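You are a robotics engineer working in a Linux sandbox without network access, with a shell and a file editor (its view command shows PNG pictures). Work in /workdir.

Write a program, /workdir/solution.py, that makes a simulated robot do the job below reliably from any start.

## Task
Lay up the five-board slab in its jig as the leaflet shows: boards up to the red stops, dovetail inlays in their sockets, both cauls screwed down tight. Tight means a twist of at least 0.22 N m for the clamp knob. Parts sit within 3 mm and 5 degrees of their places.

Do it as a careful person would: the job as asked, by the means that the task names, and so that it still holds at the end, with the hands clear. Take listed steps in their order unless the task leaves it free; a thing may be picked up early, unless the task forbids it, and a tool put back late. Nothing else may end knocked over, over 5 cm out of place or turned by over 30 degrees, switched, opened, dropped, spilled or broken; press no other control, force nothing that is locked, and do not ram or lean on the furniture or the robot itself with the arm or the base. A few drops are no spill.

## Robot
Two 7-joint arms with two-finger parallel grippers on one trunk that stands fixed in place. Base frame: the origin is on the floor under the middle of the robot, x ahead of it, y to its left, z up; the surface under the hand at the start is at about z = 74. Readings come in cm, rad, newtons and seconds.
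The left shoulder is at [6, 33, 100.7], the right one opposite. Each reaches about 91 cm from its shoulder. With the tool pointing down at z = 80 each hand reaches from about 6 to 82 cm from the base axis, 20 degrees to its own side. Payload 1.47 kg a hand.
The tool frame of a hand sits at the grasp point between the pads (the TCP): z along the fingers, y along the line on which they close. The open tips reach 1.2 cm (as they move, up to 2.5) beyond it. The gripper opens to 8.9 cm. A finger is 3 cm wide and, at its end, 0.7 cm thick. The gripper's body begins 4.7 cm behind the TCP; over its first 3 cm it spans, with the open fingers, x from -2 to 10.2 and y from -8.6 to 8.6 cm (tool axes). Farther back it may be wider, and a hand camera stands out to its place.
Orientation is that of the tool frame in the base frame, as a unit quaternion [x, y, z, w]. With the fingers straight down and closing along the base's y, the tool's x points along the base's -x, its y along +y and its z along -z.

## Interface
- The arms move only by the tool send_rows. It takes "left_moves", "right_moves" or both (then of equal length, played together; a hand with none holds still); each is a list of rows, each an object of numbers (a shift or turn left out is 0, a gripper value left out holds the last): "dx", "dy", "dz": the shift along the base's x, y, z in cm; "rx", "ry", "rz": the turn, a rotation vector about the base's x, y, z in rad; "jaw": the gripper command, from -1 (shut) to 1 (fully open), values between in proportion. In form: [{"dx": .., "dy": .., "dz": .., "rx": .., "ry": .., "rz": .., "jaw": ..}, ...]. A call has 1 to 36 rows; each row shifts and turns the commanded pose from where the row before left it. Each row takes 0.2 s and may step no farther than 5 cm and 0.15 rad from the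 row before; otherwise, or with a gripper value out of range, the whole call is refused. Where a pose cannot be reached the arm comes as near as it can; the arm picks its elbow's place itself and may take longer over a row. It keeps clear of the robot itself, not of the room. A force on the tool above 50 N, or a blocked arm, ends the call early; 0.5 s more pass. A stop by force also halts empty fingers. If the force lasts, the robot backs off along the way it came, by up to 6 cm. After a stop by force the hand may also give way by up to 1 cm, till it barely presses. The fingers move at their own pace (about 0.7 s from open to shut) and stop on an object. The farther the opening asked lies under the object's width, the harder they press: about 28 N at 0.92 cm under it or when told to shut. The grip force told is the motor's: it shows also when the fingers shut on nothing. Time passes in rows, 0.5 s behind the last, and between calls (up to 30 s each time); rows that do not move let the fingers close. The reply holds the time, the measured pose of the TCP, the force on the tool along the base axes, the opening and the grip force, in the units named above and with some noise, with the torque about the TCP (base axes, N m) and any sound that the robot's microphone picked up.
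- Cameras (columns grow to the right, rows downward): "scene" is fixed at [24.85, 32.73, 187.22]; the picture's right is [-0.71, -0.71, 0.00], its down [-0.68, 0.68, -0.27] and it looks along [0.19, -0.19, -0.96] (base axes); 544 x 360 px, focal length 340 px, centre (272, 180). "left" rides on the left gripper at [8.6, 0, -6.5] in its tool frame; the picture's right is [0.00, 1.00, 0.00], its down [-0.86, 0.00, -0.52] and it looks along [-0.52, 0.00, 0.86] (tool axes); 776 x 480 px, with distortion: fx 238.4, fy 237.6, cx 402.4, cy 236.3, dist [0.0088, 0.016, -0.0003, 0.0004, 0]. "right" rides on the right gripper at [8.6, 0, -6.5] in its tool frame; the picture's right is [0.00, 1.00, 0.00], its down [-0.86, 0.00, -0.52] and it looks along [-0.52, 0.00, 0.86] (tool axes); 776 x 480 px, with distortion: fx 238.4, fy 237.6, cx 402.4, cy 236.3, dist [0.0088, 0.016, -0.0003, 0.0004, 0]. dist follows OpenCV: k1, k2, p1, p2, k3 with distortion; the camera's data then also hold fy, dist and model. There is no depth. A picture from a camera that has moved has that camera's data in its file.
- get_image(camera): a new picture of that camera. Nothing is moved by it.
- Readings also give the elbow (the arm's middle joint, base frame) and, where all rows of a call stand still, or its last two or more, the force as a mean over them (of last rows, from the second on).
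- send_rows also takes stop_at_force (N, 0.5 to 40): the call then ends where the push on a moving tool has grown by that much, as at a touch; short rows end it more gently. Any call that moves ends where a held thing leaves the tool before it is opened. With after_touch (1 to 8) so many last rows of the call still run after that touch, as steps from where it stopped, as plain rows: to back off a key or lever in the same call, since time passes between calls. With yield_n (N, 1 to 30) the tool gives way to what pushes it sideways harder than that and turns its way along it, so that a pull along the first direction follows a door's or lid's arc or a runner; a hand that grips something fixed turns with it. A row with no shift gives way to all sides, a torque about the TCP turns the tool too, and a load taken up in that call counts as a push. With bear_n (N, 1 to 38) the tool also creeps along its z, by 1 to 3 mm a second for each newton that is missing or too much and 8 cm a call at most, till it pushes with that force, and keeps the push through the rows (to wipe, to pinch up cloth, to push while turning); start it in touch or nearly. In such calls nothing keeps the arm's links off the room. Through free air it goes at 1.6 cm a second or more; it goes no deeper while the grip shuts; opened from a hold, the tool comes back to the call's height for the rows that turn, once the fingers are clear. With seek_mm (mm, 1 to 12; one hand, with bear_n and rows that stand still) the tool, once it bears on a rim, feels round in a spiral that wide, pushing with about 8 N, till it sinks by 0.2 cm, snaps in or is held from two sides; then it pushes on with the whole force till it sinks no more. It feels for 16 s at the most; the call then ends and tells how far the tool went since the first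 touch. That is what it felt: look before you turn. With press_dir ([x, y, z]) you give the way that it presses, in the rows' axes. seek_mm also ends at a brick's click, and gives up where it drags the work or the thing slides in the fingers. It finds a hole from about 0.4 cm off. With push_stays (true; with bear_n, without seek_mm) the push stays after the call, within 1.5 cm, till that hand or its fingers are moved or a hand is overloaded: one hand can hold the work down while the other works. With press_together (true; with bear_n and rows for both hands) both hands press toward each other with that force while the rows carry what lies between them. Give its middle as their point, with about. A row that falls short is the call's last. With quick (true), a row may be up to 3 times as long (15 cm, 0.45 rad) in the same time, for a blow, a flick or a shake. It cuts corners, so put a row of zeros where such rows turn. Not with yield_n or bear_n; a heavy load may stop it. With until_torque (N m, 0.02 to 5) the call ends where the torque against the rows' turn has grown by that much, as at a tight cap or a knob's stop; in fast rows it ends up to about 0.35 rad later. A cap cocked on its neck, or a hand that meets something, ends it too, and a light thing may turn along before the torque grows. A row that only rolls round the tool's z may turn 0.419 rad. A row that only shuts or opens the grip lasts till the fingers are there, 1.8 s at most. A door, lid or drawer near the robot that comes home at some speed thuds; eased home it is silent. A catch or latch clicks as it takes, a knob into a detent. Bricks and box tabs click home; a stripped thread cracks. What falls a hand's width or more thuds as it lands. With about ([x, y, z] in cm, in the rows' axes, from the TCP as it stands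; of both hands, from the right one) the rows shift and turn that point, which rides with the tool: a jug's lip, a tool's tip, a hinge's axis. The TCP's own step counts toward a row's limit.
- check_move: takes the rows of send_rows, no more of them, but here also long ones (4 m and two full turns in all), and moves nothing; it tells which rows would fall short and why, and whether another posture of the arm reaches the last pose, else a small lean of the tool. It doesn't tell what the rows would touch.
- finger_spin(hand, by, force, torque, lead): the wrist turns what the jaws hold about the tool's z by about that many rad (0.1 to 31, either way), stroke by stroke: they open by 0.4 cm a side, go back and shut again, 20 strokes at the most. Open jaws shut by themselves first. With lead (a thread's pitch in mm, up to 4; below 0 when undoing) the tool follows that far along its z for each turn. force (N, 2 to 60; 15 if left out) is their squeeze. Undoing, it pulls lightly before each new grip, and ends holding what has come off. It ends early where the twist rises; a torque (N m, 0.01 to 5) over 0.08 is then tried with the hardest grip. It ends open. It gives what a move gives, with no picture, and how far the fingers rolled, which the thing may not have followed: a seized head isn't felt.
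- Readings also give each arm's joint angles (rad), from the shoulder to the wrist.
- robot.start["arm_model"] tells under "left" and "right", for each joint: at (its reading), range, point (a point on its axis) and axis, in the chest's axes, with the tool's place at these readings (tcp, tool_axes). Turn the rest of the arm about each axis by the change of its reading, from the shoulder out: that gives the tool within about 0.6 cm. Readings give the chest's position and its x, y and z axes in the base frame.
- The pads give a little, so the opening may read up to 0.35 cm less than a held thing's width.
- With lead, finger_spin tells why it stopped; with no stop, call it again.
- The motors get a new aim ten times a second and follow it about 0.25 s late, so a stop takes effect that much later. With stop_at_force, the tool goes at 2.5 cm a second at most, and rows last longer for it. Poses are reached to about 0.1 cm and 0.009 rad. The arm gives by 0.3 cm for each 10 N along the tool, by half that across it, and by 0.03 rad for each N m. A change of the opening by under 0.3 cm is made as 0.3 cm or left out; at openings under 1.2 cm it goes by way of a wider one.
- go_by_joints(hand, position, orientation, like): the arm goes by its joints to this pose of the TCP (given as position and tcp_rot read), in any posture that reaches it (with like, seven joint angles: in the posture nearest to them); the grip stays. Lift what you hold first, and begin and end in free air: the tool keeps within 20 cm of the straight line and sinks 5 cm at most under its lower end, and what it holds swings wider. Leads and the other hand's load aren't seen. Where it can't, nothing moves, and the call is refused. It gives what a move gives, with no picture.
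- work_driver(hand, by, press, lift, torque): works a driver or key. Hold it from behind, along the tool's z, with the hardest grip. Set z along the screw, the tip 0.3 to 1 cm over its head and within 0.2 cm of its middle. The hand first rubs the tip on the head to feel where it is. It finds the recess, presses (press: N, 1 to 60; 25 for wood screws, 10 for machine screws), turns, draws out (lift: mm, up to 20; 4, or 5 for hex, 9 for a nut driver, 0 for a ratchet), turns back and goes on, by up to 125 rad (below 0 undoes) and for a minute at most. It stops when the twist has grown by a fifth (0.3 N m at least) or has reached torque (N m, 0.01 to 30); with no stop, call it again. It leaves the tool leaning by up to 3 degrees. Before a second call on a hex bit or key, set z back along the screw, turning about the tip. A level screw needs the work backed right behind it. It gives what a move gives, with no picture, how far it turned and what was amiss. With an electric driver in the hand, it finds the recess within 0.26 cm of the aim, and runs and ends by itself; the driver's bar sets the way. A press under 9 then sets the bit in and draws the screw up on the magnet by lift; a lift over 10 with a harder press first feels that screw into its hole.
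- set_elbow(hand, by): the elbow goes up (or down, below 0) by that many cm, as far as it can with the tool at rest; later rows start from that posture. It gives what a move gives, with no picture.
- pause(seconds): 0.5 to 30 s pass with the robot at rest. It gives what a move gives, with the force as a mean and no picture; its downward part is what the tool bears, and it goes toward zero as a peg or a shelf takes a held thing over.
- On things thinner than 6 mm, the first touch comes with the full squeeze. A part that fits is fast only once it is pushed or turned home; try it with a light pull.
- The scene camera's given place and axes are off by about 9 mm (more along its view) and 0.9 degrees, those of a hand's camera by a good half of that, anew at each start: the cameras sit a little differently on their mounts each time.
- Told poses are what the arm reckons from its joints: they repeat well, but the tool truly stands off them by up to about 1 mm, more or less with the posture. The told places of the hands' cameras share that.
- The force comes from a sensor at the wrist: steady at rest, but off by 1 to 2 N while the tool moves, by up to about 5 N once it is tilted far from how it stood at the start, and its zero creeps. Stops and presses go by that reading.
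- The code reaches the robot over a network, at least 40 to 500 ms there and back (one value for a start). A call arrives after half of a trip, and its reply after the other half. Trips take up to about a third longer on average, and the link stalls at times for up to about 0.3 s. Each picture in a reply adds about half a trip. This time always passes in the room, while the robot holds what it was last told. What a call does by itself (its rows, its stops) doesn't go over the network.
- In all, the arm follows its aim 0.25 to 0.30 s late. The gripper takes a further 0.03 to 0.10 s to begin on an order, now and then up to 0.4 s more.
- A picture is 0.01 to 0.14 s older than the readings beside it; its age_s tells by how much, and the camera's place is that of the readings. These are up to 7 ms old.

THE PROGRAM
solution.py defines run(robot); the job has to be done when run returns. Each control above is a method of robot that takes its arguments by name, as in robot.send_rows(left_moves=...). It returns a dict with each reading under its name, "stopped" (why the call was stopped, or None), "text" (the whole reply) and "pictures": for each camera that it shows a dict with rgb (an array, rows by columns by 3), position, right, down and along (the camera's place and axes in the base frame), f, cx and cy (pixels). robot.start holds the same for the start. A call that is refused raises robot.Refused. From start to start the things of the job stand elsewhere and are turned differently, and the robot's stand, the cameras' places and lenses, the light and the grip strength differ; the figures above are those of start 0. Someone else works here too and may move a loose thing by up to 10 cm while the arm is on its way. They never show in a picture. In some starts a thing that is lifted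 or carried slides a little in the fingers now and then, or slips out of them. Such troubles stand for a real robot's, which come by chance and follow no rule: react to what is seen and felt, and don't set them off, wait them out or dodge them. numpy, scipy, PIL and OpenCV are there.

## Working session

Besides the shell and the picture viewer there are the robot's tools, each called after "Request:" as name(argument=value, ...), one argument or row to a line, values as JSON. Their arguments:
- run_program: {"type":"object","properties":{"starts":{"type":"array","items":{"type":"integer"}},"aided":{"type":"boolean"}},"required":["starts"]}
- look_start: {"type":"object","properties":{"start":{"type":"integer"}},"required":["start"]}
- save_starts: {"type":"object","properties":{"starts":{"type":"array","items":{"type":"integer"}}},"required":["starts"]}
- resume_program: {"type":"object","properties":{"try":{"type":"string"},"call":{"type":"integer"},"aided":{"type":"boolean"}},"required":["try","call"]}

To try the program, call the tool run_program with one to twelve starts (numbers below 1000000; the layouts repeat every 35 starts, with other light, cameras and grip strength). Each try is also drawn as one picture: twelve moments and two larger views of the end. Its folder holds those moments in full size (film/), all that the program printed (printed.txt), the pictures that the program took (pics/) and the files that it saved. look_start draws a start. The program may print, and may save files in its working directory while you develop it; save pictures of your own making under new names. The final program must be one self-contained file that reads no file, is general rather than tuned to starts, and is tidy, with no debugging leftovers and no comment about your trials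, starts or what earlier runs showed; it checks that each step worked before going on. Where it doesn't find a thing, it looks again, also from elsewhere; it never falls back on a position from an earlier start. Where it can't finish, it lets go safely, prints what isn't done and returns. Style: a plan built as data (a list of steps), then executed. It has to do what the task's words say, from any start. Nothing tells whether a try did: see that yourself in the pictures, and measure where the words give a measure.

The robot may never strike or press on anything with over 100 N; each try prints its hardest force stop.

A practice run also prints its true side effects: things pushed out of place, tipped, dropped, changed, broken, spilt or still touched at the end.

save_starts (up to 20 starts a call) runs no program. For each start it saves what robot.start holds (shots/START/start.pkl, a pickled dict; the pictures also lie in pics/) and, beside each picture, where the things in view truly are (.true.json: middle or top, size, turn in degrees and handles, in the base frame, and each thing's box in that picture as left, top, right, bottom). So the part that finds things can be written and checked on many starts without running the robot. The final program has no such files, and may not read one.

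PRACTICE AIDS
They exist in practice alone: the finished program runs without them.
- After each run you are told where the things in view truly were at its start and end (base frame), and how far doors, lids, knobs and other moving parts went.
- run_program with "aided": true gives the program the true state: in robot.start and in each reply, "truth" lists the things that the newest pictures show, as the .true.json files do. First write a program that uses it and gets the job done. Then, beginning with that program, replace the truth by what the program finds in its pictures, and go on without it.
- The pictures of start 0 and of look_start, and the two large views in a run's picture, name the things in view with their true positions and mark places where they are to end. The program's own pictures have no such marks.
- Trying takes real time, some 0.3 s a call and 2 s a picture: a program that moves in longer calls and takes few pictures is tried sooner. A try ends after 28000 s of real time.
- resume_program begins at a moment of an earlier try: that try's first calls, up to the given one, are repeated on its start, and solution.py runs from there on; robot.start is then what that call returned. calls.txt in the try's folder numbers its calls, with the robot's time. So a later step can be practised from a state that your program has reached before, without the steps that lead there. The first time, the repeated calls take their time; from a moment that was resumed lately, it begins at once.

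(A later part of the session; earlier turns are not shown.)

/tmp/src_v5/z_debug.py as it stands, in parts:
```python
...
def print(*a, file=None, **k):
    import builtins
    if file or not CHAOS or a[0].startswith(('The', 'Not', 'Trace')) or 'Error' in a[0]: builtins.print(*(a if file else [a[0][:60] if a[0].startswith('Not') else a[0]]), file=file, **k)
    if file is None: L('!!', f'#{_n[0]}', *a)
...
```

```bash
cd /workdir; ls runs/024_start103/pics | grep png | sort -n | tr '\n' ' '; cat dev/mont.py; python3 - <<'E'
import cv2,numpy as np
ims=[cv2.imread(f'runs/024_start103/film/{n}.png') for n in ('05_451s','09_1221s','10_1508s','11_1821s')]
print(ims[0].shape)
h,w=ims[0].shape[:2]
ims=[cv2.resize(i[int(.2*h):int(.85*h),int(.35*w):int(.95*w)],(760,540),interpolation=cv2.INTER_CUBIC) for i in ims]
cv2.imwrite('view/m.png',np.vstack([np.hstack(ims[:2]),np.hstack(ims[2:])]))
E
```

```text
000_left.png 000_right.png 000_scene.png 005_left.png 009_left.png 012_left.png 016_left.png 029_right.png 033_right.png 037_right.png 051_left.png 058_right.png 063_left.png 068_left.png 075_left.png 078_left.png 094_left.png 098_left.png 102_left.png 108_left.png 112_left.png 127_left.png 131_left.png 135_left.png 141_left.png 144_left.png 159_left.png 162_left.png 167_left.png 172_left.png 176_left.png 190_left.png 194_left.png 198_left.png 203_left.png 207_left.png 221_left.png 253_right.png 258_left.png 262_left.png 268_left.png 285_left.png 291_right.png 295_right.png 301_right.png 318_right.png 336_right.png 340_right.png 344_right.png 351_right.png 371_right.png 389_right.png 393_right.png 398_right.png 404_right.png 425_right.png 430_left.png 436_left.png 442_left.png 467_left.png 473_left.png 477_left.png 490_right.png 494_right.png 500_right.png 519_right.png 539_right.png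 544_right.png 548_right.png 560_left.png 564_left.png 571_left.png 590_left.png 610_left.png 626_left.png 655_right.png 658_right.png 662_right.png 668_right.png 671_right.png 676_right.png 681_right.png 685_right.png 689_right.png 694_right.png 697_right.png 703_right.png 708_right.png 712_right.png 716_right.png 728_left.png 732_left.png 739_left.png 803_right.png 807_right.png 814_right.png 865_right.png 869_right.png 882_left.png 886_left.png 892_left.png 1047_right.png 1052_right.png 1058_right.png import sys,cv2,numpy as np
def mont(files,out,cols=3,scale=1.0,labels=None):
    ims=[cv2.imread(f) if isinstance(f,str) else f for f in files]
    ims=[cv2.resize(i,None,fx=scale,fy=scale,interpolation=cv2.INTER_CUBIC if scale>1 else cv2.INTER_AREA) for i in ims]
    h=max(i.shape[0] for i in ims);w=max(i.shape[1] for i in ims)
    rows=(len(ims)+cols-1)//cols
    M=np.zeros((rows*h,cols*w,3),np.uint8)
    for k,i in enumerate(ims):
        if i.ndim==2: i=cv2.cvtColor(i,cv2.COLOR_GRAY2BGR)
        i=i.copy()
        if labels: cv2.putText(i,str(labels[k]),(3,14),cv2.FONT_HERSHEY_SIMPLEX,0.5,(0,255,255),1)
        M[(k//cols)*h:(k//cols)*h+i.shape[0],(k%cols)*w:(k%cols)*w+i.shape[1]]=i
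    cv2.imwrite(out,M)
if __name__=='__main__':
    mont(sys.argv[4:],sys.argv[1],int(sys.argv[2]),float(sys.argv[3]),[f[-40:] for f in sys.argv[4:]])
(400, 640, 3)
```

View /workdir/view/m.png

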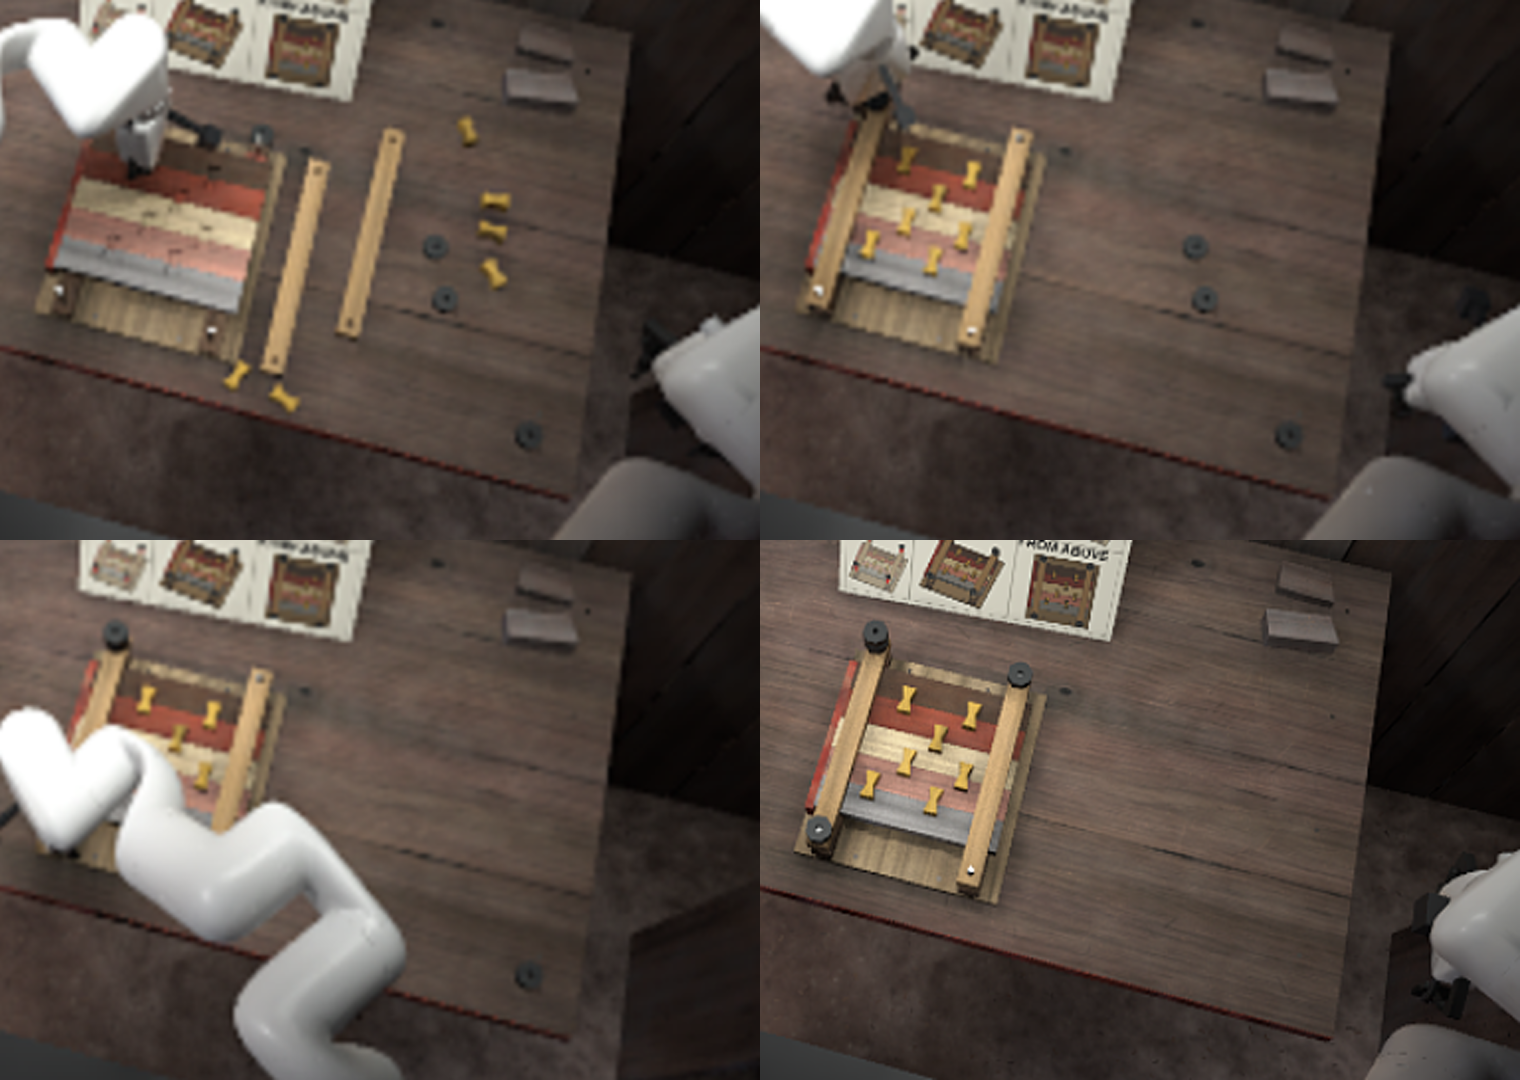

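```bash
cd /workdir && sed -n 215,640p dev/src/e_job.py
```

```text
        """Bring the load to a pose in free air, whatever it does in the fingers; return the last picture."""
        for _ in range(4):
            self.go(arm, pose @ inverse(arm.load_pose))
            view = self.inspect_load(arm)
            error = twist_between(arm.tool @ arm.load_pose, pose)
            if np.linalg.norm(error[:3]) < 0.5 and np.linalg.norm(error[3:]) < 0.05:
                return view
        raise Trouble(f"the {arm.load.kind.name} keeps moving in the fingers")

    def release(self, arm, spare=0.9):
        thing, arm.load = arm.load, None
        thing.pose = arm.tool @ arm.load_pose
        self.bench.things.append(thing)
        arm.jaws(arm.opening + spare)
        arm.move(backed(arm.aim, HOVER), pace=2)
        return thing

    def set_down(self, arm, pose):
        """Set the load down exactly, with a new look at it if it touches too soon."""
        for _ in range(3):
            self.carry(arm, raised(pose, 3.2))
            target = pose @ inverse(arm.load_pose)
            arm.feel(raised(target, -0.3), 4)
            if arm.tool[2, 3] - target[2, 3] < 0.5:
                return self.release(arm)
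        raise Trouble(f"the {arm.load.kind.name} met something on its way down")

    def set_aside(self, arm, target):
        """Lower the load by feel to where the tool is at about the target, and let go."""
        self.go(arm, raised(target, HOVER))
        arm.feel(raised(target, -0.8), 4, 0.4)
        return self.release(arm, 1.3)

    def drag_nearer(self, thing):
        """Hook the finger tips behind a long part that is too far to grip, and draw it toward the robot."""
        if thing.kind.small or thing.middle[2] > self.bench.level + 1.5:
            return False
        across = 0 if thing.kind in BOARD_KINDS else 90
        bench, outline = self.bench, apply(thing.pose, thing.kind.shape.points)
        options = product((11, 7, 4), (10, 20, 30, 38, 45, 50), (0, 3, -3), self.arms, (0, 180))
        for pull, tilt, along, arm, side in options:
            frame, slope = thing.pose @ pose_at(yaw=across + side), np.radians(tilt)
            behind = min(thing.kind.size[:2]) / 2 + 0.7 + np.tan(slope) + 1.5 * np.cos(slope)
            hook = frame @ tips_at(behind, along, 1.0 + 1.5 * np.sin(slope), 7.0, 0, tilt)
            drawn = -pull * frame[:3, 0]
            strains = (arm.strain(tool) for tool in (hook, raised(hook, HOVER), shifted(hook, drawn)))
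            hand_gaps = (bench.hand_clearance(shifted(hook, share * drawn), 7.0, thing) for share in (0, 0.5, 1))
            if (drawn[0] < 0 and np.isfinite(max(strains)) and min(hand_gaps) > 0.5
                    and all(bench.clearance(outline + share * drawn, ignore=thing) > room
                            for share, room in ((0.3, 0.3), (0.6, 0.3), (1, 1.8)))):
                if self.look_closely(arm, thing, heading(hook)):
                    arm.jaws(7.0)
                    self.go(arm, raised(hook, HOVER))
                    if not arm.feel(hook, 5):
                        arm.feel(shifted(hook, drawn), 12, 0.5)
                        thing.pose = shifted(thing.pose, drawn * max(0, distance(arm.tool, hook) - 0.8) / pull)
                    arm.move(raised(arm.aim, HOVER))
                return True
        return False

    def slide_clear(self, thing):
        """Press the finger tips on a part that lies too close to others to be gripped, and slide it away from them."""
        slide = self.bench.slide_for(self.nearest_arms(thing.middle), thing)
        if slide:
            arm, press, shift = slide
            arm.jaws(0)
            self.go(arm, raised(press, HOVER))
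            if arm.feel(raised(press, -0.8), 4):
                arm.follow([raised(arm.aim, -0.4)])
                arm.feel(shifted(arm.aim, shift), 18, 0.5)
            arm.move(raised(arm.aim, HOVER), pace=2)
            thing.pose = shifted(thing.pose, (arm.tool - press)[:3, 3] * [1, 1, 0])
            self.bench.lose(thing)
        return bool(slide)

    def regrip(self, thing, goals):
        """Set a part down where, and how, it is better placed for going to a goal; tell whether there is such a way."""
        plan = self.bench.relay(self.arms, thing, goals)
        if plan:
            arm, grip, let_go, rest = plan
            if self.look_closely(arm, thing, heading(thing.pose @ grip.tool)):
                self.pick(arm, thing, grip)
                self.set_aside(arm, let_go @ inverse(arm.load_pose)).pose = rest
                if slant(let_go) > slant(rest) + FLAT:
                    self.bench.lose(thing)
        return bool(plan)

    def fetch(self, kind, place):
        """Take a loose part of the kind in a grip that can bring it to the place; return the arm and the goal."""
        goals = [place @ pose_at(yaw=turn) for turn in np.arange(0, 360, kind.period)]
        for _ in range(12):
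            things = self.loose_parts(kind, place)
            plans = [(thing, self.bench.transfer(self.arms, thing, thing.pose, goals)) for thing in things]
            plans = [(plan[0] + thing.failures, thing, *plan[1:]) for thing, plan in plans if plan]
            if plans:
                _, thing, arm, grip, goal = min(plans, key=lambda plan: plan[0])
                if self.look_closely(arm, thing, heading(thing.pose @ grip.tool)):
                    self.pick(arm, thing, grip)
                    return arm, goal
            elif not (any(self.regrip(thing, goals) for thing in things)
                      or any(self.drag_nearer(thing) or self.slide_clear(thing) for thing in things)):
                self.miss(things[0], f"no way to grip the {kind.name}")
        raise Trouble(f"the {kind.name} could not be brought into a good grip")

    # ---- boards

    def push(self, x, y, direction, travel):
        """Push the boards from a point of their outline (jig frame) along x or y till they are held by the jig."""
        jig, opening = self.bench.jig, 6.0
        back = np.multiply(direction, [2.2, opening / 2 + 1.9, 0])
        way = jig[:3, :3] @ np.array(direction, float)
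        for tilt, arm in product((0, 10, 20), sorted(self.arms, key=lambda arm: arm in self.parked)):
            start = jig @ tips_at(x - back[0], y - back[1], 2.4, opening, 0, tilt)
            end = shifted(start, way * (travel + 1.8))
            if all(np.isfinite(arm.strain(tool)) for tool in (raised(start, HOVER), start, end)):
                if distance(arm.aim, start) > 5 or abs((arm.aim[:3, 3] - start[:3, 3]) @ way) > 0.5:
                    arm.move(raised(arm.aim, max(0, start[2, 3] + HOVER - arm.aim[2, 3])))
                    arm.jaws(opening)
                    self.go(arm, raised(start, HOVER))
                if arm.feel(start, 5, 0.5):
                    raise Trouble("the fingers met something beside the boards")
                held = arm.feel(end, 6, 0.2)
                arm.move(shifted(arm.aim, -1.2 * way), pace=1)
                if not held:
                    raise Trouble("the boards were not felt at the stops")
                return arm
        raise Trouble("the boards are out of reach")

    def look_at_slab(self):
        points = self.area(-10, 12, -13, 14, SLAB_TOP)
        return self.look(self.nearest_arms(points.mean(axis=0)), points)

    def measure_boards(self, boards):
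        """Take a picture of the boards on the rails, and tell how far each lies off its place along x and y."""
        bench, view = self.bench, self.look_at_slab()
        jig = fit_edges([view], JIG.shape, bench.jig, search_span(0.3, 0.3, yaw=0.5), others=bench.things[1:]).pose
        for board in boards:
            guess = jig @ inverse(bench.jig) @ board.pose
            fit = fit_edges([view], board.kind.shape, guess, search_span(0.6, 0.9, yaw=1.5), others=bench.others(board))
            if fit.support < 0.5:
                self.miss(board, f"the {board.kind.name} is not seen in its place")
            board.pose = bench.jig @ inverse(jig) @ fit.pose
        return np.array([self.offset(board)[:2, 3] for board in boards])

    def offset(self, board):
        """A board's pose in the frame of its place."""
        return inverse(self.bench.jig @ board_place(BOARD_KINDS.index(board.kind))) @ board.pose

    def laid_boards(self):
        return [thing for kind in BOARD_KINDS for thing in self.bench.things if thing.kind is kind and thing.placed]

    def lay_board(self, index):
        """Set a board on the rails with room for the fingers, then slide it up to those before it."""
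        kind, place = BOARD_KINDS[index], board_place(index)
        if index:
            self.lay_board(index - 1)
        if any(board.kind is kind for board in self.laid_boards()):
            return
        landing = self.bench.jig @ place @ pose_at(-2.1, -0.5)
        board = self.loose_parts(kind, landing)[0]
        x, y, z, *turn = twist_between(np.eye(4), self.offset(board))
        if x > 0.5 or not -3 < y < 0.3 or abs(z) > 0.25 or np.hypot(*turn[:2]) > 0.03 or abs(turn[2]) > 0.2:
            board = self.set_down(*self.fetch(kind, landing))
            x, y = self.offset(board)[:2, 3]
        self.push(place[0, 3] + x - BOARD_WIDTH / 2, 0, (1, 0, 0), -x)
        board.pose = self.bench.jig @ place @ pose_at(0, y)
        if abs(self.measure_boards([*self.laid_boards(), board])[-1, 0]) > 0.3:
            raise Trouble("the board is not up to the stops")
        board.placed = True

    def square_boards(self):
        """Push every board against the fence, and all of them against the stops."""
        self.lay_board(len(BOARDS) - 1)
        boards = self.laid_boards()
        for index, board in enumerate(boards):
            gap = max(0.3, 0.1 - self.offset(board)[1, 3])
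            self.push(board_place(index)[0, 3], FENCE_Y - BOARD_LENGTH - gap, (0, 1, 0), gap)
            board.pose = self.bench.jig @ board_place(index)
        self.push(STOP_X - len(BOARDS) * BOARD_WIDTH - 0.3, 0, (1, 0, 0), 0.3)
        errors = self.measure_boards(boards)
        if abs(errors).max() > 0.2 or abs(np.diff(errors[:, 1])).max() > 0.1:
            raise Trouble("the boards are not flush")

    # ---- inlays

    def take_aim(self, arm, over):
        """Bring the load over its place, after a look down on that; return the picture and the load as it hung then."""
        tool = over @ inverse(arm.load_pose)
        shifts = [-back * tool[:3, 0] * [1, 1, 0] for back in ((6, 3, 0) if arm.load.kind.small else (0,))]
        shift = next((shift for shift in shifts if np.isfinite(arm.strain(shifted(tool, shift)))), shifts[-1])
        view = self.carry(arm, shifted(over, shift))
        load = Thing(arm.load.kind, arm.tool @ arm.load_pose)
        arm.move(over @ inverse(arm.load_pose))
        return view, load

    def work_in(self, arm, rim, spots, probe, depth):
        """Lower the load from its pose at a rim to a depth under that, feeling round where its given spots catch."""
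        def sunk():
            return rim[2, 3] - apply(arm.tool @ arm.load_pose, spots)[:, 2].max()

        for trial in range(20):
            aside = np.sqrt(trial / 19) * np.array([0.32 * np.cos(2.4 * trial), 0.2 * np.sin(2.4 * trial), 0])
            tool = shifted(rim, apply(pose_at(yaw=heading(arm.aim)), aside)) @ inverse(arm.load_pose)
            arm.move(raised(tool, 0.3), pace=1)
            arm.settle(raised(tool, 0.3), apply(arm.load_pose, spots), 0.04 * len(spots))
            arm.follow(arm.route([raised(arm.aim, tool[2, 3] - probe - arm.aim[2, 3])], 0.2))
            if not arm.load.kind.small:
                self.inspect_load(arm)
            entered = sunk() > 0.55 * probe
            if entered and depth > probe:
                arm.feel(raised(arm.aim, probe - depth - 0.9), 7, 0.2)
            if entered and sunk() > depth - 0.4:
                return
            arm.move(raised(arm.aim, tool[2, 3] + 0.6 + entered - arm.aim[2, 3]), pace=0.5)
            if entered or trial % 4 == 3:
                self.inspect_load(arm)
        raise Trouble(f"the {arm.load.kind.name} catches and does not go in")

    def leave_at(self, arm, goal):
        """Let go of the load in its place, and see that it lies there."""
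        thing = self.release(arm)
        fit = fit_edges([arm.picture()], thing.kind.shape, goal, search_span(0.6, 0.6), others=self.bench.others(thing))
        if fit.support < 0.45 or distance(fit.pose, goal) > (0.3 if thing.kind.small else 0.6):
            self.miss(thing, f"the {thing.kind.name} is not seen in its place")
        thing.pose, thing.placed = goal, True

    def set_inlay(self, joint, y):
        bench = self.bench
        socket = pose_at(STOP_X - (joint + 1) * BOARD_WIDTH, y + FENCE_Y - BOARD_LENGTH / 2, SLAB_TOP - SOCKET_DEPTH)
        if bench.in_place(INLAY, bench.jig @ socket):
            return
        arm, goal = self.fetch(INLAY, bench.jig @ socket)
        view, load = self.take_aim(arm, raised(goal, SOCKET_DEPTH + 2.6))
        guesses = []
        for index in (joint, joint + 1):
            board, place = self.laid_boards()[index], bench.jig @ board_place(index)
            fit = fit_edges([view], board.kind.shape, place, search_span(0.4, 0.4, yaw=1),
                            others=[*bench.others(board), load], focus=goal[:3, 3])
            if fit.support < 0.4:
                raise Trouble("the socket is not clear in the picture")
            guesses.append(fit.pose @ inverse(place) @ goal)
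        goal = twisted(guesses[0], twist_between(*guesses) / 2)
        self.work_in(arm, raised(goal, SOCKET_DEPTH), [(0, 0, 0)], 0.4, SOCKET_DEPTH)
        self.leave_at(arm, goal)

    # ---- cauls and knobs

    def aim_at_studs(self, arm, goal):
        """Bring the load over the studs, and return its goal as this arm's camera has it."""
        bench = self.bench
        view, load = self.take_aim(arm, raised(goal, bench.level + STUD_TOP + 1.8 - goal[2, 3]))
        fit = fit_edges([view], JIG.shape, bench.jig, search_span(0.3, 0.3, yaw=0.5), others=[*bench.things[1:], load],
                        focus=goal[:3, 3] if load.kind.small else None)
        return fit.pose @ inverse(bench.jig) @ goal if fit.support > 0.4 else goal

    def fit_caul(self, y):
        place = self.bench.jig @ pose_at(0, y, SLAB_TOP)
        if self.bench.in_place(CAUL, place):
            return
        arm, goal = self.fetch(CAUL, place)
        goal = self.aim_at_studs(arm, goal)
        depth = STUD_TOP - SLAB_TOP
        self.work_in(arm, raised(goal, depth), [(-STUD_X, 0, 0), (STUD_X, 0, 0)], 0.7, depth)
        self.leave_at(arm, goal)

    def start_knob(self, x, y):
        """Set a knob on its stud and run it down till it stands just over the caul."""
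        bench = self.bench
        knob = bench.in_place(KNOB, bench.jig @ pose_at(x, y, CAUL_TOP), THREAD_TOP + 0.2 - CAUL_TOP)
        if not knob:
            arm, goal = self.fetch(KNOB, bench.jig @ pose_at(x, y, STUD_TOP))
            self.work_in(arm, self.aim_at_studs(arm, goal), [(0, 0, 0)], LEAD_IN, LEAD_IN)
            knob = self.release(arm, 1.2)
            knob.pose, knob.placed = pose_at(*knob.pose[:2, 3], bench.level + THREAD_TOP, heading(knob.pose)), True
        turns = (knob.pose[2, 3] - bench.level - CAUL_TOP - 0.15) / THREAD_PITCH
        if turns > 0.2:
            self.turn_knob(knob, 45 * round(8 * turns), 0.4, SNUG)
        return knob

    def turn_knob(self, knob, most, rate, torque):
        """Turn a knob clockwise, stroke by stroke, by an angle or till it holds a torque; tell whether it does."""
        arm, grip, stroke = self.bench.stroke_for(self.nearest_arms(knob.pose[:3, 3]), knob)
        self.go(arm, raised(knob.pose @ grip.tool, HOVER))
        arm.jaws(KNOB_WIDTH + 1.2)
        tight = False
        while most > 0 and not tight:
            start, centre, angle = knob.pose @ grip.tool, knob.pose[:3, 3], min(stroke, most)
            arm.move(start, pace=1.5)
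            idle = arm.twist(centre)
            arm.jaws(0)
            if abs(arm.opening - KNOB_WIDTH) > 0.35:
                self.miss(knob, "the knob is not on its stud")
            if arm.turn(-angle, centre, rate, until_torque=0.75 * torque):
                for _ in range(12):
                    arm.turn(-0.7, centre, rate)
                    tight = arm.twist(centre) - idle > torque
                    if tight:
                        break
                angle = (heading(start) - heading(arm.tool) + 10) % 360 - 10
            arm.jaws(KNOB_WIDTH + 1.2)
            most -= max(angle, 5)
            sunk = min(THREAD_PITCH * angle / 360, centre[2] - self.bench.level - CAUL_TOP)
            knob.pose = knob.pose @ pose_at(z=-sunk, yaw=-wrap(angle, 45))
            if most > 0 and not tight:
                arm.turn(angle, centre, 0.4)
        arm.move(raised(arm.aim, HOVER), pace=2)
        return tight

    def tighten(self, y):
        """Tighten a caul's two knobs by turns, since one alone would lever the caul off the slab."""
        knobs = [self.start_knob(x, y) for x in (-STUD_X, STUD_X)]
        torques, stage = (SNUG, SNUG, TIGHT, TIGHT, TIGHT), 0
        for count, knob in enumerate(knobs * 16):
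            share = 1.0 if count < 18 else 0.75  # a weak grip slips short of the full margin
            stage = stage + 1 if self.turn_knob(knob, 90, 0.07, share * torques[stage]) else 0
            if stage == len(torques):
                return
        raise Trouble("the knobs do not get tight")

    def inspect_slab(self):
        """See that the clamping has left every part in its place."""
        bench, view = self.bench, self.look_at_slab()
        for part in (thing for thing in bench.things if thing.placed):
            fit = fit_edges([view], part.kind.shape, part.pose, search_span(0.3, 0.3), others=bench.others(part))
            if fit.seen > 0.4 and fit.support < 0.38:
                raise Trouble(f"the {part.kind.name} is not seen in its place")

    # ---- setbacks

    def recover(self):
        """After a failed attempt: put back what is held, get the hands clear, and find what has gone astray."""
        bench = self.bench
        for arm in self.arms if self.upset else ():
            if arm.load and not arm.holding:
                arm.load.pose = arm.tool @ arm.load_pose
                bench.lose(arm.load)
                arm.load = None
            if not arm.load:
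                arm.jaws(arm.opening + 1.2)
            arm.withdraw(min(arm.tool[2, 3] + HOVER, bench.level + 18))
            if arm.load:
                bench.lose(self.set_aside(arm, arm.taken_at))
        self.upset = False
        self.find_lost()

    def give_up(self):
        """Leave nothing in the hands, and the hands clear of the work, as far as that can be done."""
        self.bench.lost = []
        for arm in sorted(self.arms, key=lambda arm: not arm.load):
            with suppress(Trouble):
                if arm.load and arm.holding:
                    arm.feel(raised(arm.aim, self.bench.level - arm.aim[2, 3]), 4, 0.5)
            arm.load = None
            with suppress(Trouble):
                arm.jaws(arm.opening + 1.2)
                arm.withdraw(self.bench.level + 16)
                self.park(arm)

    def finish(self):
        for arm in self.arms:
            self.park(arm)


# ---------------------------------------------------------------- the plan


@dataclass
class Step:
    what: str
    skill: str
    arguments: tuple = ()
    attempts: int = 10


def make_plan():
    """The leaflet's steps in their order: boards, inlays, cauls, knobs."""
    sides = {"left": RAIL_Y, "right": -RAIL_Y}
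    plan = [Step("find the jig", "find_fixtures")]
    plan += [Step(f"calibrate the {name} camera", "calibrate", (name,)) for name in SHOULDERS]
    plan += [Step("find the parts", "survey")]
    plan += [Step(f"lay the {colour} board", "lay_board", (index,)) for index, colour in enumerate(BOARDS)]
    plan += [Step("push the boards up to the stops", "square_boards")]
    plan += [Step(f"set inlay {number + 1} between {BOARDS[joint]} and {BOARDS[joint + 1]}", "set_inlay", (joint, y))
             for joint, sockets in enumerate(JOINTS) for number, y in enumerate(sockets)]
    plan += [Step("push the slab up to the stops", "square_boards")]
    plan += [Step(f"fit the {side} caul", "fit_caul", (y,)) for side, y in sides.items()]
    for side, y in sides.items():
        plan += [Step(f"run down the {end} {side} knob", "start_knob", (x, y))
                 for end, x in (("far", STUD_X), ("near", -STUD_X))]
        plan += [Step(f"tighten the {side} knobs", "tighten", (y,))]
    return plan + [Step("check the slab", "inspect_slab", attempts=2), Step("clear the hands", "finish")]


def perform(joiner, step):
    """Try a step till it has worked, and tell whether it has."""
    for _ in range(step.attempts):
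        try:
            joiner.recover()
            getattr(joiner, step.skill)(*step.arguments)
            return True
        except Trouble as trouble:
            print(f"{step.what}: {trouble}")
            joiner.upset = True
    return False


def run(robot):
    joiner, plan = Joiner(robot), make_plan()
    for number, step in enumerate(plan):
        if not perform(joiner, step):
            joiner.give_up()
            print("Not done: " + "; ".join(rest.what for rest in plan[number:]))
            return
    print("The slab is laid up and clamped.")
```

```bash
cd /workdir && awk '$1>=712 && $1<=1076 {printf "%s:%s:%s ", $1,$2,substr($4,1,6)}' runs/024_start103/calls.txt | sed 's/:send_r//g' | fold -w 220; python3 dev/mont.py view/m.png 3 0.66 $(for n in 728_left 732_left 739_left 803_right 807_right 814_right 865_right 869_right 882_left 886_left 892_left 1058_right; do echo runs/024_start103/pics/$n.png; done)
```

```text
712:1220.5 713:1223.2 714:1224.1 715:1225.4 716:1228.1 717:1229.2 718:1232.0 719:1232.9 720:1234.4 721:1237.0 722:1238.1 723:1240.8 724:1241.7 725:1243.0 726:1245.7 727:1246.7 728:1249.4 729:1250.3 730:1251.6 731:1254.3 
732:1255.3 733:1258.0 734:1258.9 735:1260.3 736:1263.0 737:1264.1 738:1265.8 739:1270.0 740:1271.5:go_by_ 741:1274.0 742:1275.3 743:1276.2 744:1276.3:get_im 745:1277.7 746:1279.6 747:1280.5 748:1280.6:get_im 749:1283.8 7
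50:1285.1 751:1288.0 752:1294.3 753:1295.2 754:1295.3:get_im 755:1297.1 756:1298.8 757:1300.7 758:1301.8 759:1303.5 760:1307.0 761:1308.9 762:1310.5 763:1313.6 764:1314.7 765:1317.8 766:1318.7 767:1320.3 768:1323.4 769:1
324.5 770:1327.6 771:1328.5 772:1329.5 773:1333.4 774:1335.3 775:1338.4 776:1339.3 777:1340.3 778:1344.5 779:1346.4 780:1349.5 781:1350.3 782:1352.0 783:1355.9 784:1357.8 785:1360.8 786:1361.7 787:1362.8 788:1366.7 789:1
369.0 790:1372.1 791:1373.0 792:1374.6 793:1378.5 794:1379.6 795:1382.8 796:1384.5 797:1385.6 798:1388.3 799:1390.2 800:1391.9 801:1397.5 802:1398.7 803:1399.6 804:1399.8:get_im 805:1401.1 806:1403.6 807:1404.5 808:1404.
6:get_im 809:1407.8 810:1409.5 811:1412.4 812:1415.5 813:1419.2 814:1420.3 815:1422.0 816:1426.7 817:1431.8 818:1433.1 819:1434.0 820:1434.1:get_im 821:1435.5 822:1438.2 823:1439.1 824:1439.2:get_im 825:1442.6 826:1443.9
 827:1446.7 828:1451.9 829:1452.8 830:1452.9:get_im 831:1454.7 832:1456.2 833:1457.1 834:1458.0 835:1459.0 836:1459.8 837:1460.7 838:1461.6 839:1462.5 840:1463.5 841:1464.4 842:1465.2 843:1466.7 844:1468.4 845:1473.6 846
:1475.5 847:1476.8 848:1479.3 849:1480.2 850:1481.1 851:1481.9 852:1483.0 853:1484.7 854:1488.7 855:1494.4 856:1496.3 857:1497.6 858:1503.2 859:1504.0 860:1504.9 861:1505.8 862:1506.7 863:1507.6 864:1508.5 865:1509.3 866
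:1510.2 867:1511.1 868:1512.0 869:1512.9 870:1513.8 871:1514.8 872:1516.1 873:1517.0 874:1518.6 875:1519.7 876:1520.6 877:1521.4 878:1522.3 879:1523.2 880:1524.1 881:1525.0 882:1525.9 883:1526.7 884:1527.6 885:1528.5 886
:1529.5 887:1530.4 888:1531.5 889:1532.4 890:1533.9 891:1535.2 892:1536.2 893:1537.0 894:1537.9 895:1538.8 896:1539.7 897:1540.6 898:1541.5 899:1542.4 900:1543.2 901:1544.1 902:1545.0 903:1545.9 904:1546.8 905:1547.8 906
:1548.7 907:1549.6 908:1550.7 909:1551.7 910:1552.6 911:1553.5 912:1554.4 913:1555.3 914:1556.1 915:1557.0 916:1557.9 917:1558.8 918:1559.7 919:1560.6 920:1561.5 921:1562.3 922:1563.4 923:1564.3 924:1565.8 925:1567.1 926
:1568.0 927:1568.9 928:1569.8 929:1570.7 930:1571.6 931:1572.4 932:1573.3 933:1574.4 934:1575.3 935:1576.2 936:1577.1 937:1578.0 938:1578.8 939:1579.9 940:1581.6 941:1587.3 942:1594.0 943:1595.9 944:1597.0 945:1598.0 946
:1598.8 947:1599.9 948:1601.6 949:1605.6 950:1610.7 951:1612.4 952:1613.5 953:1619.0 954:1619.9 955:1620.8 956:1621.7 957:1622.6 958:1623.7 959:1625.3 960:1630.3 961:1634.2 962:1635.8 963:1638.3 964:1639.3 965:1640.2 966
:1641.2 967:1643.2 968:1644.8 969:1647.4 970:1649.0 971:1650.1 972:1651.1 973:1652.0 974:1652.9 975:1653.8 976:1654.7 977:1655.7 978:1657.4 979:1661.0 980:1664.9 981:1666.2 982:1667.0 983:1667.2:get_im 984:1668.7 985:167
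1.1 986:1672.0 987:1672.2:get_im 988:1675.3 989:1676.4 990:1679.3 991:1685.4 992:1686.3 993:1686.4:get_im 994:1688.4 995:1689.9 996:1690.8 997:1691.7 998:1693.8 999:1694.8 1000:1696.5 1001:1700.1 1002:1702.0 1003:1703.3 
1004:1706.1 1005:1707.2 1006:1709.8 1007:1710.7 1008:1711.8 1009:1714.5 1010:1715.6 1011:1718.3 1012:1719.2 1013:1720.8 1014:1723.5 1015:1724.6 1016:1727.2 1017:1728.1 1018:1729.8 1019:1733.2 1020:1735.1 1021:1737.8 1022
:1738.7 1023:1740.0 1024:1743.1 1025:1744.2 1026:1746.8 1027:1747.7 1028:1748.8 1029:1751.5 1030:1752.6 1031:1755.3 1032:1756.2 1033:1757.8 1034:1760.5 1035:1761.6 1036:1764.2 1037:1765.1 1038:1766.2 1039:1769.7 1040:177
1.6 1041:1774.3 1042:1775.2 1043:1776.6 1044:1780.1 1045:1782.0 1046:1783.7 1047:1784.8 1048:1785.9 1049:1787.0 1050:1789.4 1051:1790.5 1052:1791.6 1053:1792.7 1054:1793.8 1055:1794.8 1056:1795.9 1057:1797.0 1058:1798.1 
1059:1799.2 1060:1800.3 1061:1801.4 1062:1802.4 1063:1803.5 1064:1804.6 1065:1805.7 1066:1806.8 1067:1807.9 1068:1808.9 1069:1810.0 1070:1811.1 1071:1812.2 1072:1813.3 1073:1814.4 1074:1815.4 1075:1816.5 1076:1820.8 
```

View /workdir/view/m.png

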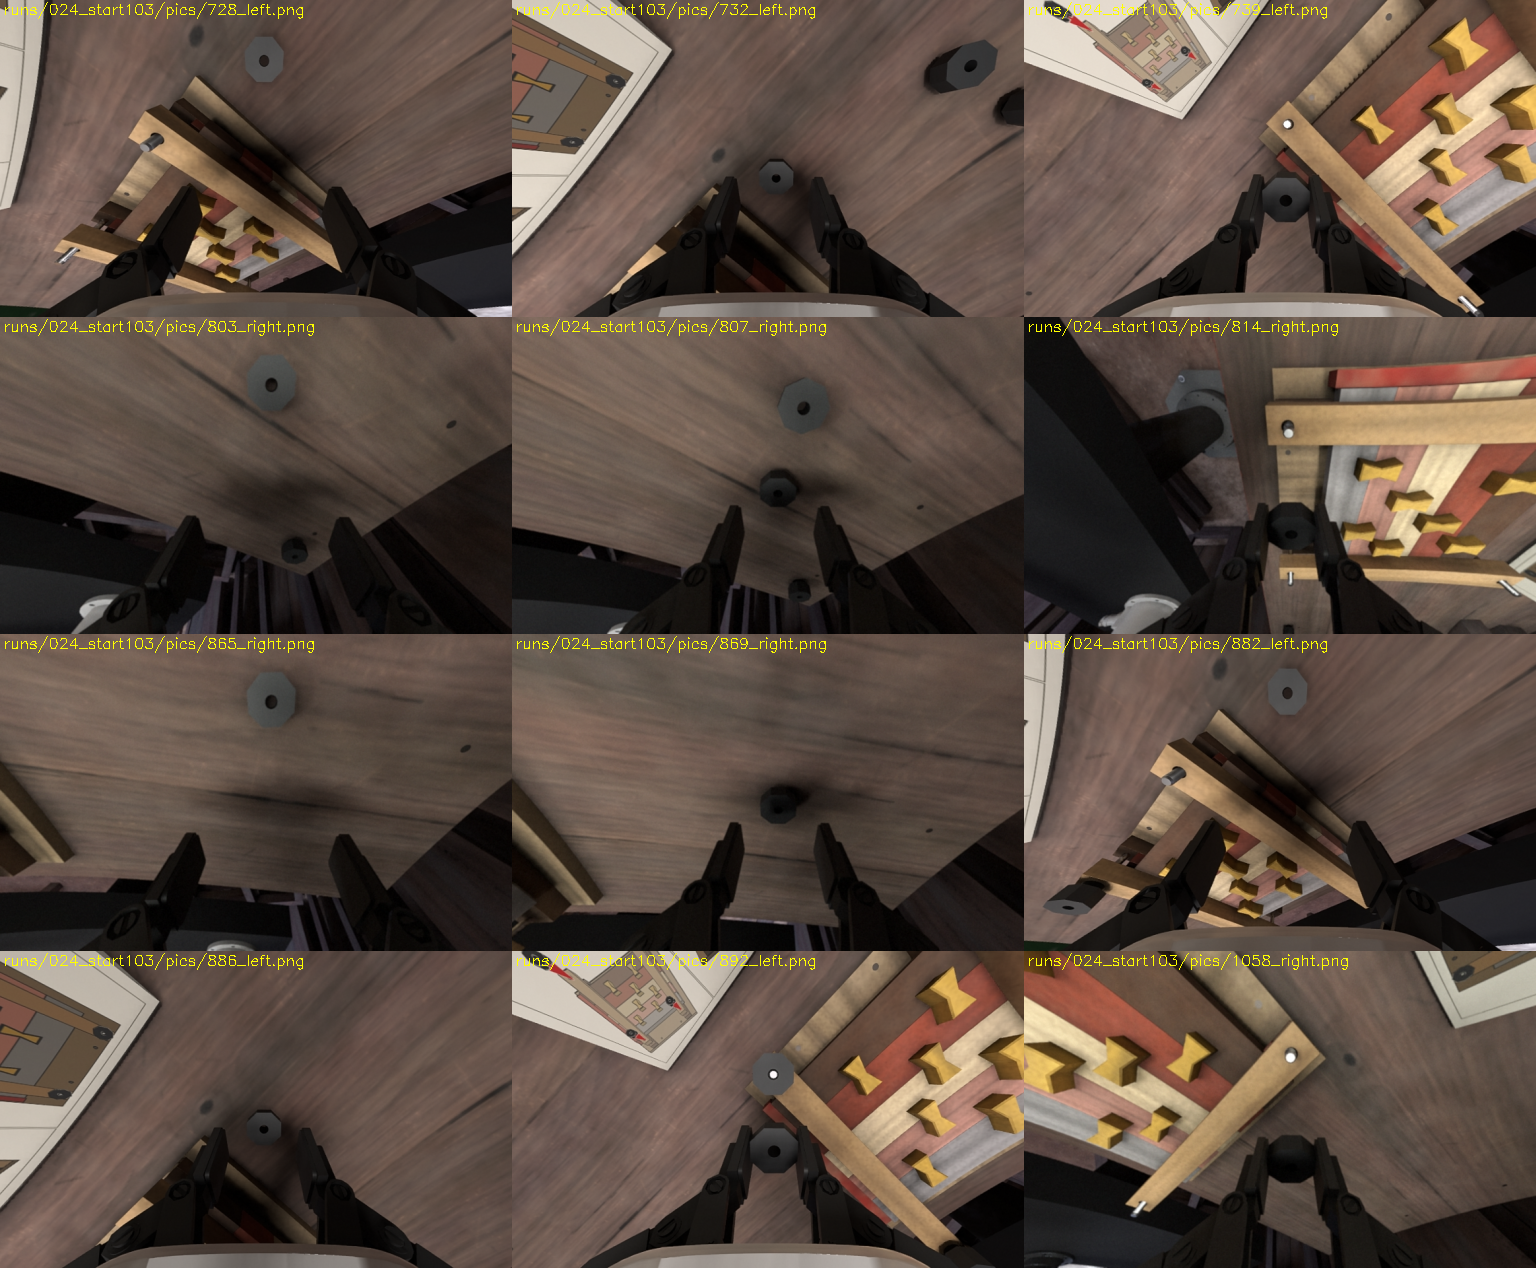

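```bash
cd /workdir && sed -n '/^class Bench/,/def clearance/p' dev/src/d_bench.py; grep -n "THREAD_TOP\|LEAD_IN\|^CAUL_TOP\|^STUD_TOP\|^SNUG" dev/src/*.py | head; sed -n '/^class Thing/,/^def /p' dev/src/*.py | head -60; grep -n "^def distance" -A4 dev/src/*.py
```

```text
class Bench:
    """What is known of the things on the bench, and where a hand can go among them."""

    def __init__(self):
        self.jig, self.things, self.lost = None, [], []

    @property
    def level(self):
        return BENCH_Z if self.jig is None else self.jig[2, 3]

    def loose(self, kind=None):
        return [thing for thing in self.things if thing.kind in ([kind] if kind else STOCK) and not thing.placed]

    def missing(self, kind):
        return sum(thing.kind is kind for thing in self.things) < STOCK[kind]

    def lose(self, thing):
        """Note that a thing is no longer where it was thought to be, but probably near there."""
        self.things, thing.placed = self.others(thing), False
        thing.failures += 1
        self.lost.append(thing)

    def add(self, kind, pose):
        """Note a thing that has come into sight: the nearest lost one of its kind, if there is any."""
        kin = [thing for thing in self.lost if thing.kind is kind]
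        found = min(kin, key=lambda thing: distance(thing.pose, pose), default=Thing(kind, pose))
        found.pose = kind.levelled(pose) if slant(pose) < FLAT * kind.small + 1 else pose
        self.lost = [thing for thing in self.lost if thing is not found]
        self.things.append(found)

    def in_place(self, kind, place, leeway=0.2):
        """The part that sits in a place, however it got there, or None; it may be higher by the leeway."""
        for thing in self.things:
            x, y, z = (inverse(place) @ thing.pose)[:3, 3]
            turn = wrap(heading(thing.pose) - heading(place), kind.period) * (kind is not KNOB)
            square = max(slant(thing.pose), abs(turn)) < FLAT
            if thing.kind is kind and np.hypot(x, y) < 0.35 and -0.3 < z < leeway and square:
                thing.placed = True
                return thing
        return None

    def others(self, *things):
        return [thing for thing in self.things if thing not in things]

    def clearance(self, points, radii=0.0, ignore=None):
dev/src/a_shapes.py:86:CAUL_TOP = SLAB_TOP + THICKNESS
dev/src/a_shapes.py:87:LEAD_IN, THREAD_PITCH, KNOB_WIDTH = 0.4, 0.125, 3.33
dev/src/a_shapes.py:88:THREAD_TOP = STUD_TOP - LEAD_IN
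dev/src/a_shapes.py:89:SNUG, TIGHT = 0.27, 0.42  # N m: the job asks for 0.22, and a reading may overshoot what the knob holds
dev/src/e_job.py:483:        knob = bench.in_place(KNOB, bench.jig @ pose_at(x, y, CAUL_TOP), THREAD_TOP + 0.2 - CAUL_TOP)
dev/src/e_job.py:486:            self.work_in(arm, self.aim_at_studs(arm, goal), [(0, 0, 0)], LEAD_IN, LEAD_IN)
dev/src/e_job.py:488:            knob.pose, knob.placed = pose_at(*knob.pose[:2, 3], bench.level + THREAD_TOP, heading(knob.pose)), True
class Thing:
    kind: Kind
    pose: np.ndarray
    placed: bool = False
    failures: int = 0

    @property
    def middle(self):
        return apply(self.pose, [0, 0, self.kind.size[2] / 2])

    @property
    def least_support(self):
        """The share of its edges that must match for it to count as seen; less for one that is hard to make out."""
        return (0.47 if self.kind.small else 0.59) - 0.03 * min(self.failures, 5)


# ---------------------------------------------------------------- the hand

MAX_OPENING = 8.88
CAMERA_SEAT = np.array([8.63, 0.0, -6.46])


def tip_reach(opening):
dev/src/a_shapes.py:60:def distance(one, other):
dev/src/a_shapes.py-61-    return float(np.linalg.norm(one[:3, 3] - other[:3, 3]))
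dev/src/a_shapes.py-62-
dev/src/a_shapes.py-63-
dev/src/a_shapes.py-64-def heading(pose):
```

```bash
cd /workdir; sed -n '/def remeasure/,/^    def [a-z_]*grip\|^    # ----/p' dev/src/d_bench.py | head -90; awk '$1>=675 && $1<=712 {printf "%s:%s:%s ", $1,$2,substr($4,1,6)}' runs/024_start103/calls.txt | sed 's/:send_r//g' | fold -w 220; echo; sed -n '/def calibrate/,/def survey/p' dev/src/e_job.py; sed -n '/def stroke_for/,/^    def /p' dev/src/d_bench.py
```

```text
    def remeasure(self, view, thing):
        span = search_span(0.5, 0.5, yaw=8 if thing.kind.small else 2)
        return fit_edges([view], thing.kind.shape, thing.pose, span, others=self.others(thing))

    def observe(self, view, middle, half):
        """Bring the loose things around a point up to date with a picture."""
        for thing in self.loose():
            if np.linalg.norm(thing.pose[:2, 3] - middle[:2]) < half:
                fit = self.remeasure(view, thing)
                if fit.support > thing.least_support and fit.seen > 0.7:
                    thing.pose = fit.pose
                elif fit.seen > 0.8:
                    self.lose(thing)
        for kind in STOCK:
            if kind.small or self.missing(kind):
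                for fit in detect(view, kind, self.level, self.things, middle, half + (0 if kind.small else 14)):
                    self.add(kind, fit.pose)

    def opening_for(self, tool, width, ignore, spares=SPARES):
        """How wide the jaws can be on the way down to a grip, or None if there is no room."""
        for spare in spares:
            gaps = (self.hand_clearance(backed(tool, lift), width + spare, ignore) for lift in (0, 2, HOVER))
            if all(gap > 0.2 * spare for gap in gaps):
                return width + spare
        return None

    def holds(self, arms, thing, pose, exact):
        """The (cost, arm, grip) by which a thing at a pose is within reach, the cheapest first."""
        holds = [(grip.cost + arm.effort(pose @ grip.tool), arm, grip)
                 for grip, arm in product(grips_for(thing.kind, pose, exact), arms)]
        return sorted((hold for hold in holds if np.isfinite(hold[0])), key=lambda hold: hold[0])

    def roomy_holds(self, arms, thing, pose, spares=SPARES):
        """The holds, exact or not, for which the fingers have room."""
        return ((cost, arm, grip) for cost, arm, grip in self.holds(arms, thing, pose, False)
                if self.opening_for(pose @ grip.tool, grip.width, thing, spares))

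    def transfer(self, arms, thing, pose, goals):
        """The cheapest (cost, arm, grip, goal) that takes a thing from a pose to one of the goals, or None."""
        best = None
        for cost, arm, grip in self.holds(arms, thing, pose, True):
            if best and cost >= best[0]:
                break
            roll = arm.posture(pose @ grip.tool)[2]
            ends = [(arm.effort(goal @ grip.tool) + abs(arm.posture(goal @ grip.tool)[2] - roll) / 400, goal)
                    for goal in goals]
            ends = sorted((end for end in ends if np.isfinite(end[0])), key=lambda end: end[0])
            opening = self.opening_for(pose @ grip.tool, grip.width, thing) if ends else None
            for extra, goal in ends if opening else ():
                if self.opening_for(goal @ grip.tool, grip.width, thing, (0.8,)):
                    total = cost + extra + (grip.width + 2.0 - opening)
                    best = min(best or (np.inf,), (total, arm, grip, goal), key=lambda option: option[0])
                    break
        return best

    def stroke_for(self, arms, knob):
        """The (arm, grip, angle) for long clockwise strokes at a knob on its stud, with the most upright hand."""
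        for (tilt, angle), arm, yaw in product(STROKES, arms, range(0, 360, 45)):
            grip = small_grip(0.5, KNOB_WIDTH, yaw, tilt, 0, True)
            tools = [knob.pose @ pose_at(yaw=-turn) @ grip.tool for turn in range(0, angle + 1, 15)]
            if all(np.isfinite(arm.effort(tool)) and self.hand_clearance(tool, KNOB_WIDTH + 1.2, knob) > 0.15
                   for tool in tools):
                return arm, grip, angle
        raise Trouble("the knob cannot be reached for turning")

    def slide_for(self, arms, thing):
        """The (arm, tool, shift) by which finger tips pressed on a part can slide it free for a grip, or None."""
        kind = thing.kind
        frame = pose_at(*thing.middle, heading(thing.pose) + 90 * np.argmax(kind.size[:2]))
        outline = apply(thing.pose, kind.shape.points)
        outline = outline[outline[:, 2] > thing.middle[2] - 0.5]
        top = np.ptp(kind.heights(kind.levelled(thing.pose))) / 2
        least, slides = min(0, self.clearance(outline, ignore=thing)) - 0.15, []
        for way, direction in product((1.5, 3, 5, 8, 12), range(0, 360, 45 if kind.small else 90)):
            shift = way * (frame @ pose_at(yaw=direction))[:3, 0]
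            on_bench = apply(inverse(self.jig), thing.middle + shift)[0] > -STUD_X or shift[0] > -0.3
            gaps = (self.clearance(outline + share * shift, ignore=thing) for share in (0.25, 0.5, 0.75, 1))
            if on_bench and all(gap > least for gap in gaps):
                holds = islice(self.roomy_holds(arms, thing, shifted(thing.pose, shift), (2.0,)), 1)
                slides += [(cost + way / 4, shift, direction % 180 == 0 and not kind.small) for cost, _, _ in holds]
        for _, shift, lengthwise in sorted(slides, key=lambda slide: slide[0]):
            leads = np.array([8, 11, 4, 0]) * np.sign(shift @ frame[:3, 0]) if lengthwise else [0]
            for tilt, lead, arm, yaw in product((0, 20, 38), leads, arms, range(0, 360, 45)):
                press = frame @ tips_at(lead, 0, top + 1.5 * np.sin(np.radians(tilt)), 0, yaw, tilt)
                tools = [shifted(press, share * shift) for share in (0, 0.3, 0.6, 1)]
                if all(np.isfinite(arm.effort(tool)) and self.hand_clearance(tool, 0, thing) > 0 for tool in tools):
                    return arm, press, shift
        return None

    def resting_places(self, thing):
675:1151.8:get_im 676:1155.2 677:1156.5 678:1159.4 679:1164.5 680:1165.6 681:1165.7:get_im 682:1167.5 683:1169.1 684:1171.0 685:1172.4 686:1173.3 687:1175.2 688:1176.7 689:1177.6 690:1179.5 691:1180.5 692:1182.2 693:1187
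.4 694:1189.3 695:1190.6 696:1193.4 697:1194.4 698:1197.1 699:1198.0 700:1199.3 701:1202.0 702:1203.1 703:1205.7 704:1206.6 705:1207.7 706:1210.4 707:1211.5 708:1214.2 709:1215.0 710:1216.7 711:1219.5 712:1220.5 
    def calibrate(self, name):
        """Find a camera's true mount from pictures of the jig and a touch on its plate."""
        arm, bench, sightings = getattr(self, name), self.bench, []
        for yaw in arm.side * np.array([90, 0, -90]):
            view = self.look([arm], self.area(-11, 11, -11, 11, 2), [yaw, yaw - 20, yaw + 20, yaw - 40, yaw + 40])
            sightings.append((view, find_jig(view, bench.jig)))
        if not all(fit for _, fit in sightings):
            raise Trouble("the jig is not clear in the pictures")
        touch = bench.jig @ tips_at(-7, 3 * arm.side, PLATE_TOP, 3.0, -90 * arm.side)
        arm.jaws(3.0)
        self.go(arm, raised(touch, 2 * HOVER))
        arm.move(raised(touch, 2))
        if not arm.feel(raised(touch, -2), 3, 0.15):
            raise Trouble("the jig's plate was not felt")
        arm.follow([raised(arm.aim, -0.1)])
        level = arm.tool[2, 3] - tip_reach(arm.opening) - PLATE_TOP
        arm.move(raised(touch, 2 * HOVER))
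        mount, jig, misfit = solve_mount(sightings, level)
        if misfit > 2.5:
            raise Trouble("the pictures of the jig do not agree")
        for fixture in bench.things:
            fixture.pose = jig @ inverse(bench.jig) @ fixture.pose
        arm.mount, bench.jig = mount, jig
        tints = [view.common_tints(jig[:3, 3], 19, bench.things)[0] for view, _ in sightings]
        arm.bench_tint = np.median(tints, axis=0)

    def survey(self, kinds=tuple(STOCK)):
    def stroke_for(self, arms, knob):
        """The (arm, grip, angle) for long clockwise strokes at a knob on its stud, with the most upright hand."""
        for (tilt, angle), arm, yaw in product(STROKES, arms, range(0, 360, 45)):
            grip = small_grip(0.5, KNOB_WIDTH, yaw, tilt, 0, True)
            tools = [knob.pose @ pose_at(yaw=-turn) @ grip.tool for turn in range(0, angle + 1, 15)]
            if all(np.isfinite(arm.effort(tool)) and self.hand_clearance(tool, KNOB_WIDTH + 1.2, knob) > 0.15
                   for tool in tools):
                return arm, grip, angle
        raise Trouble("the knob cannot be reached for turning")

    def slide_for(self, arms, thing):
```

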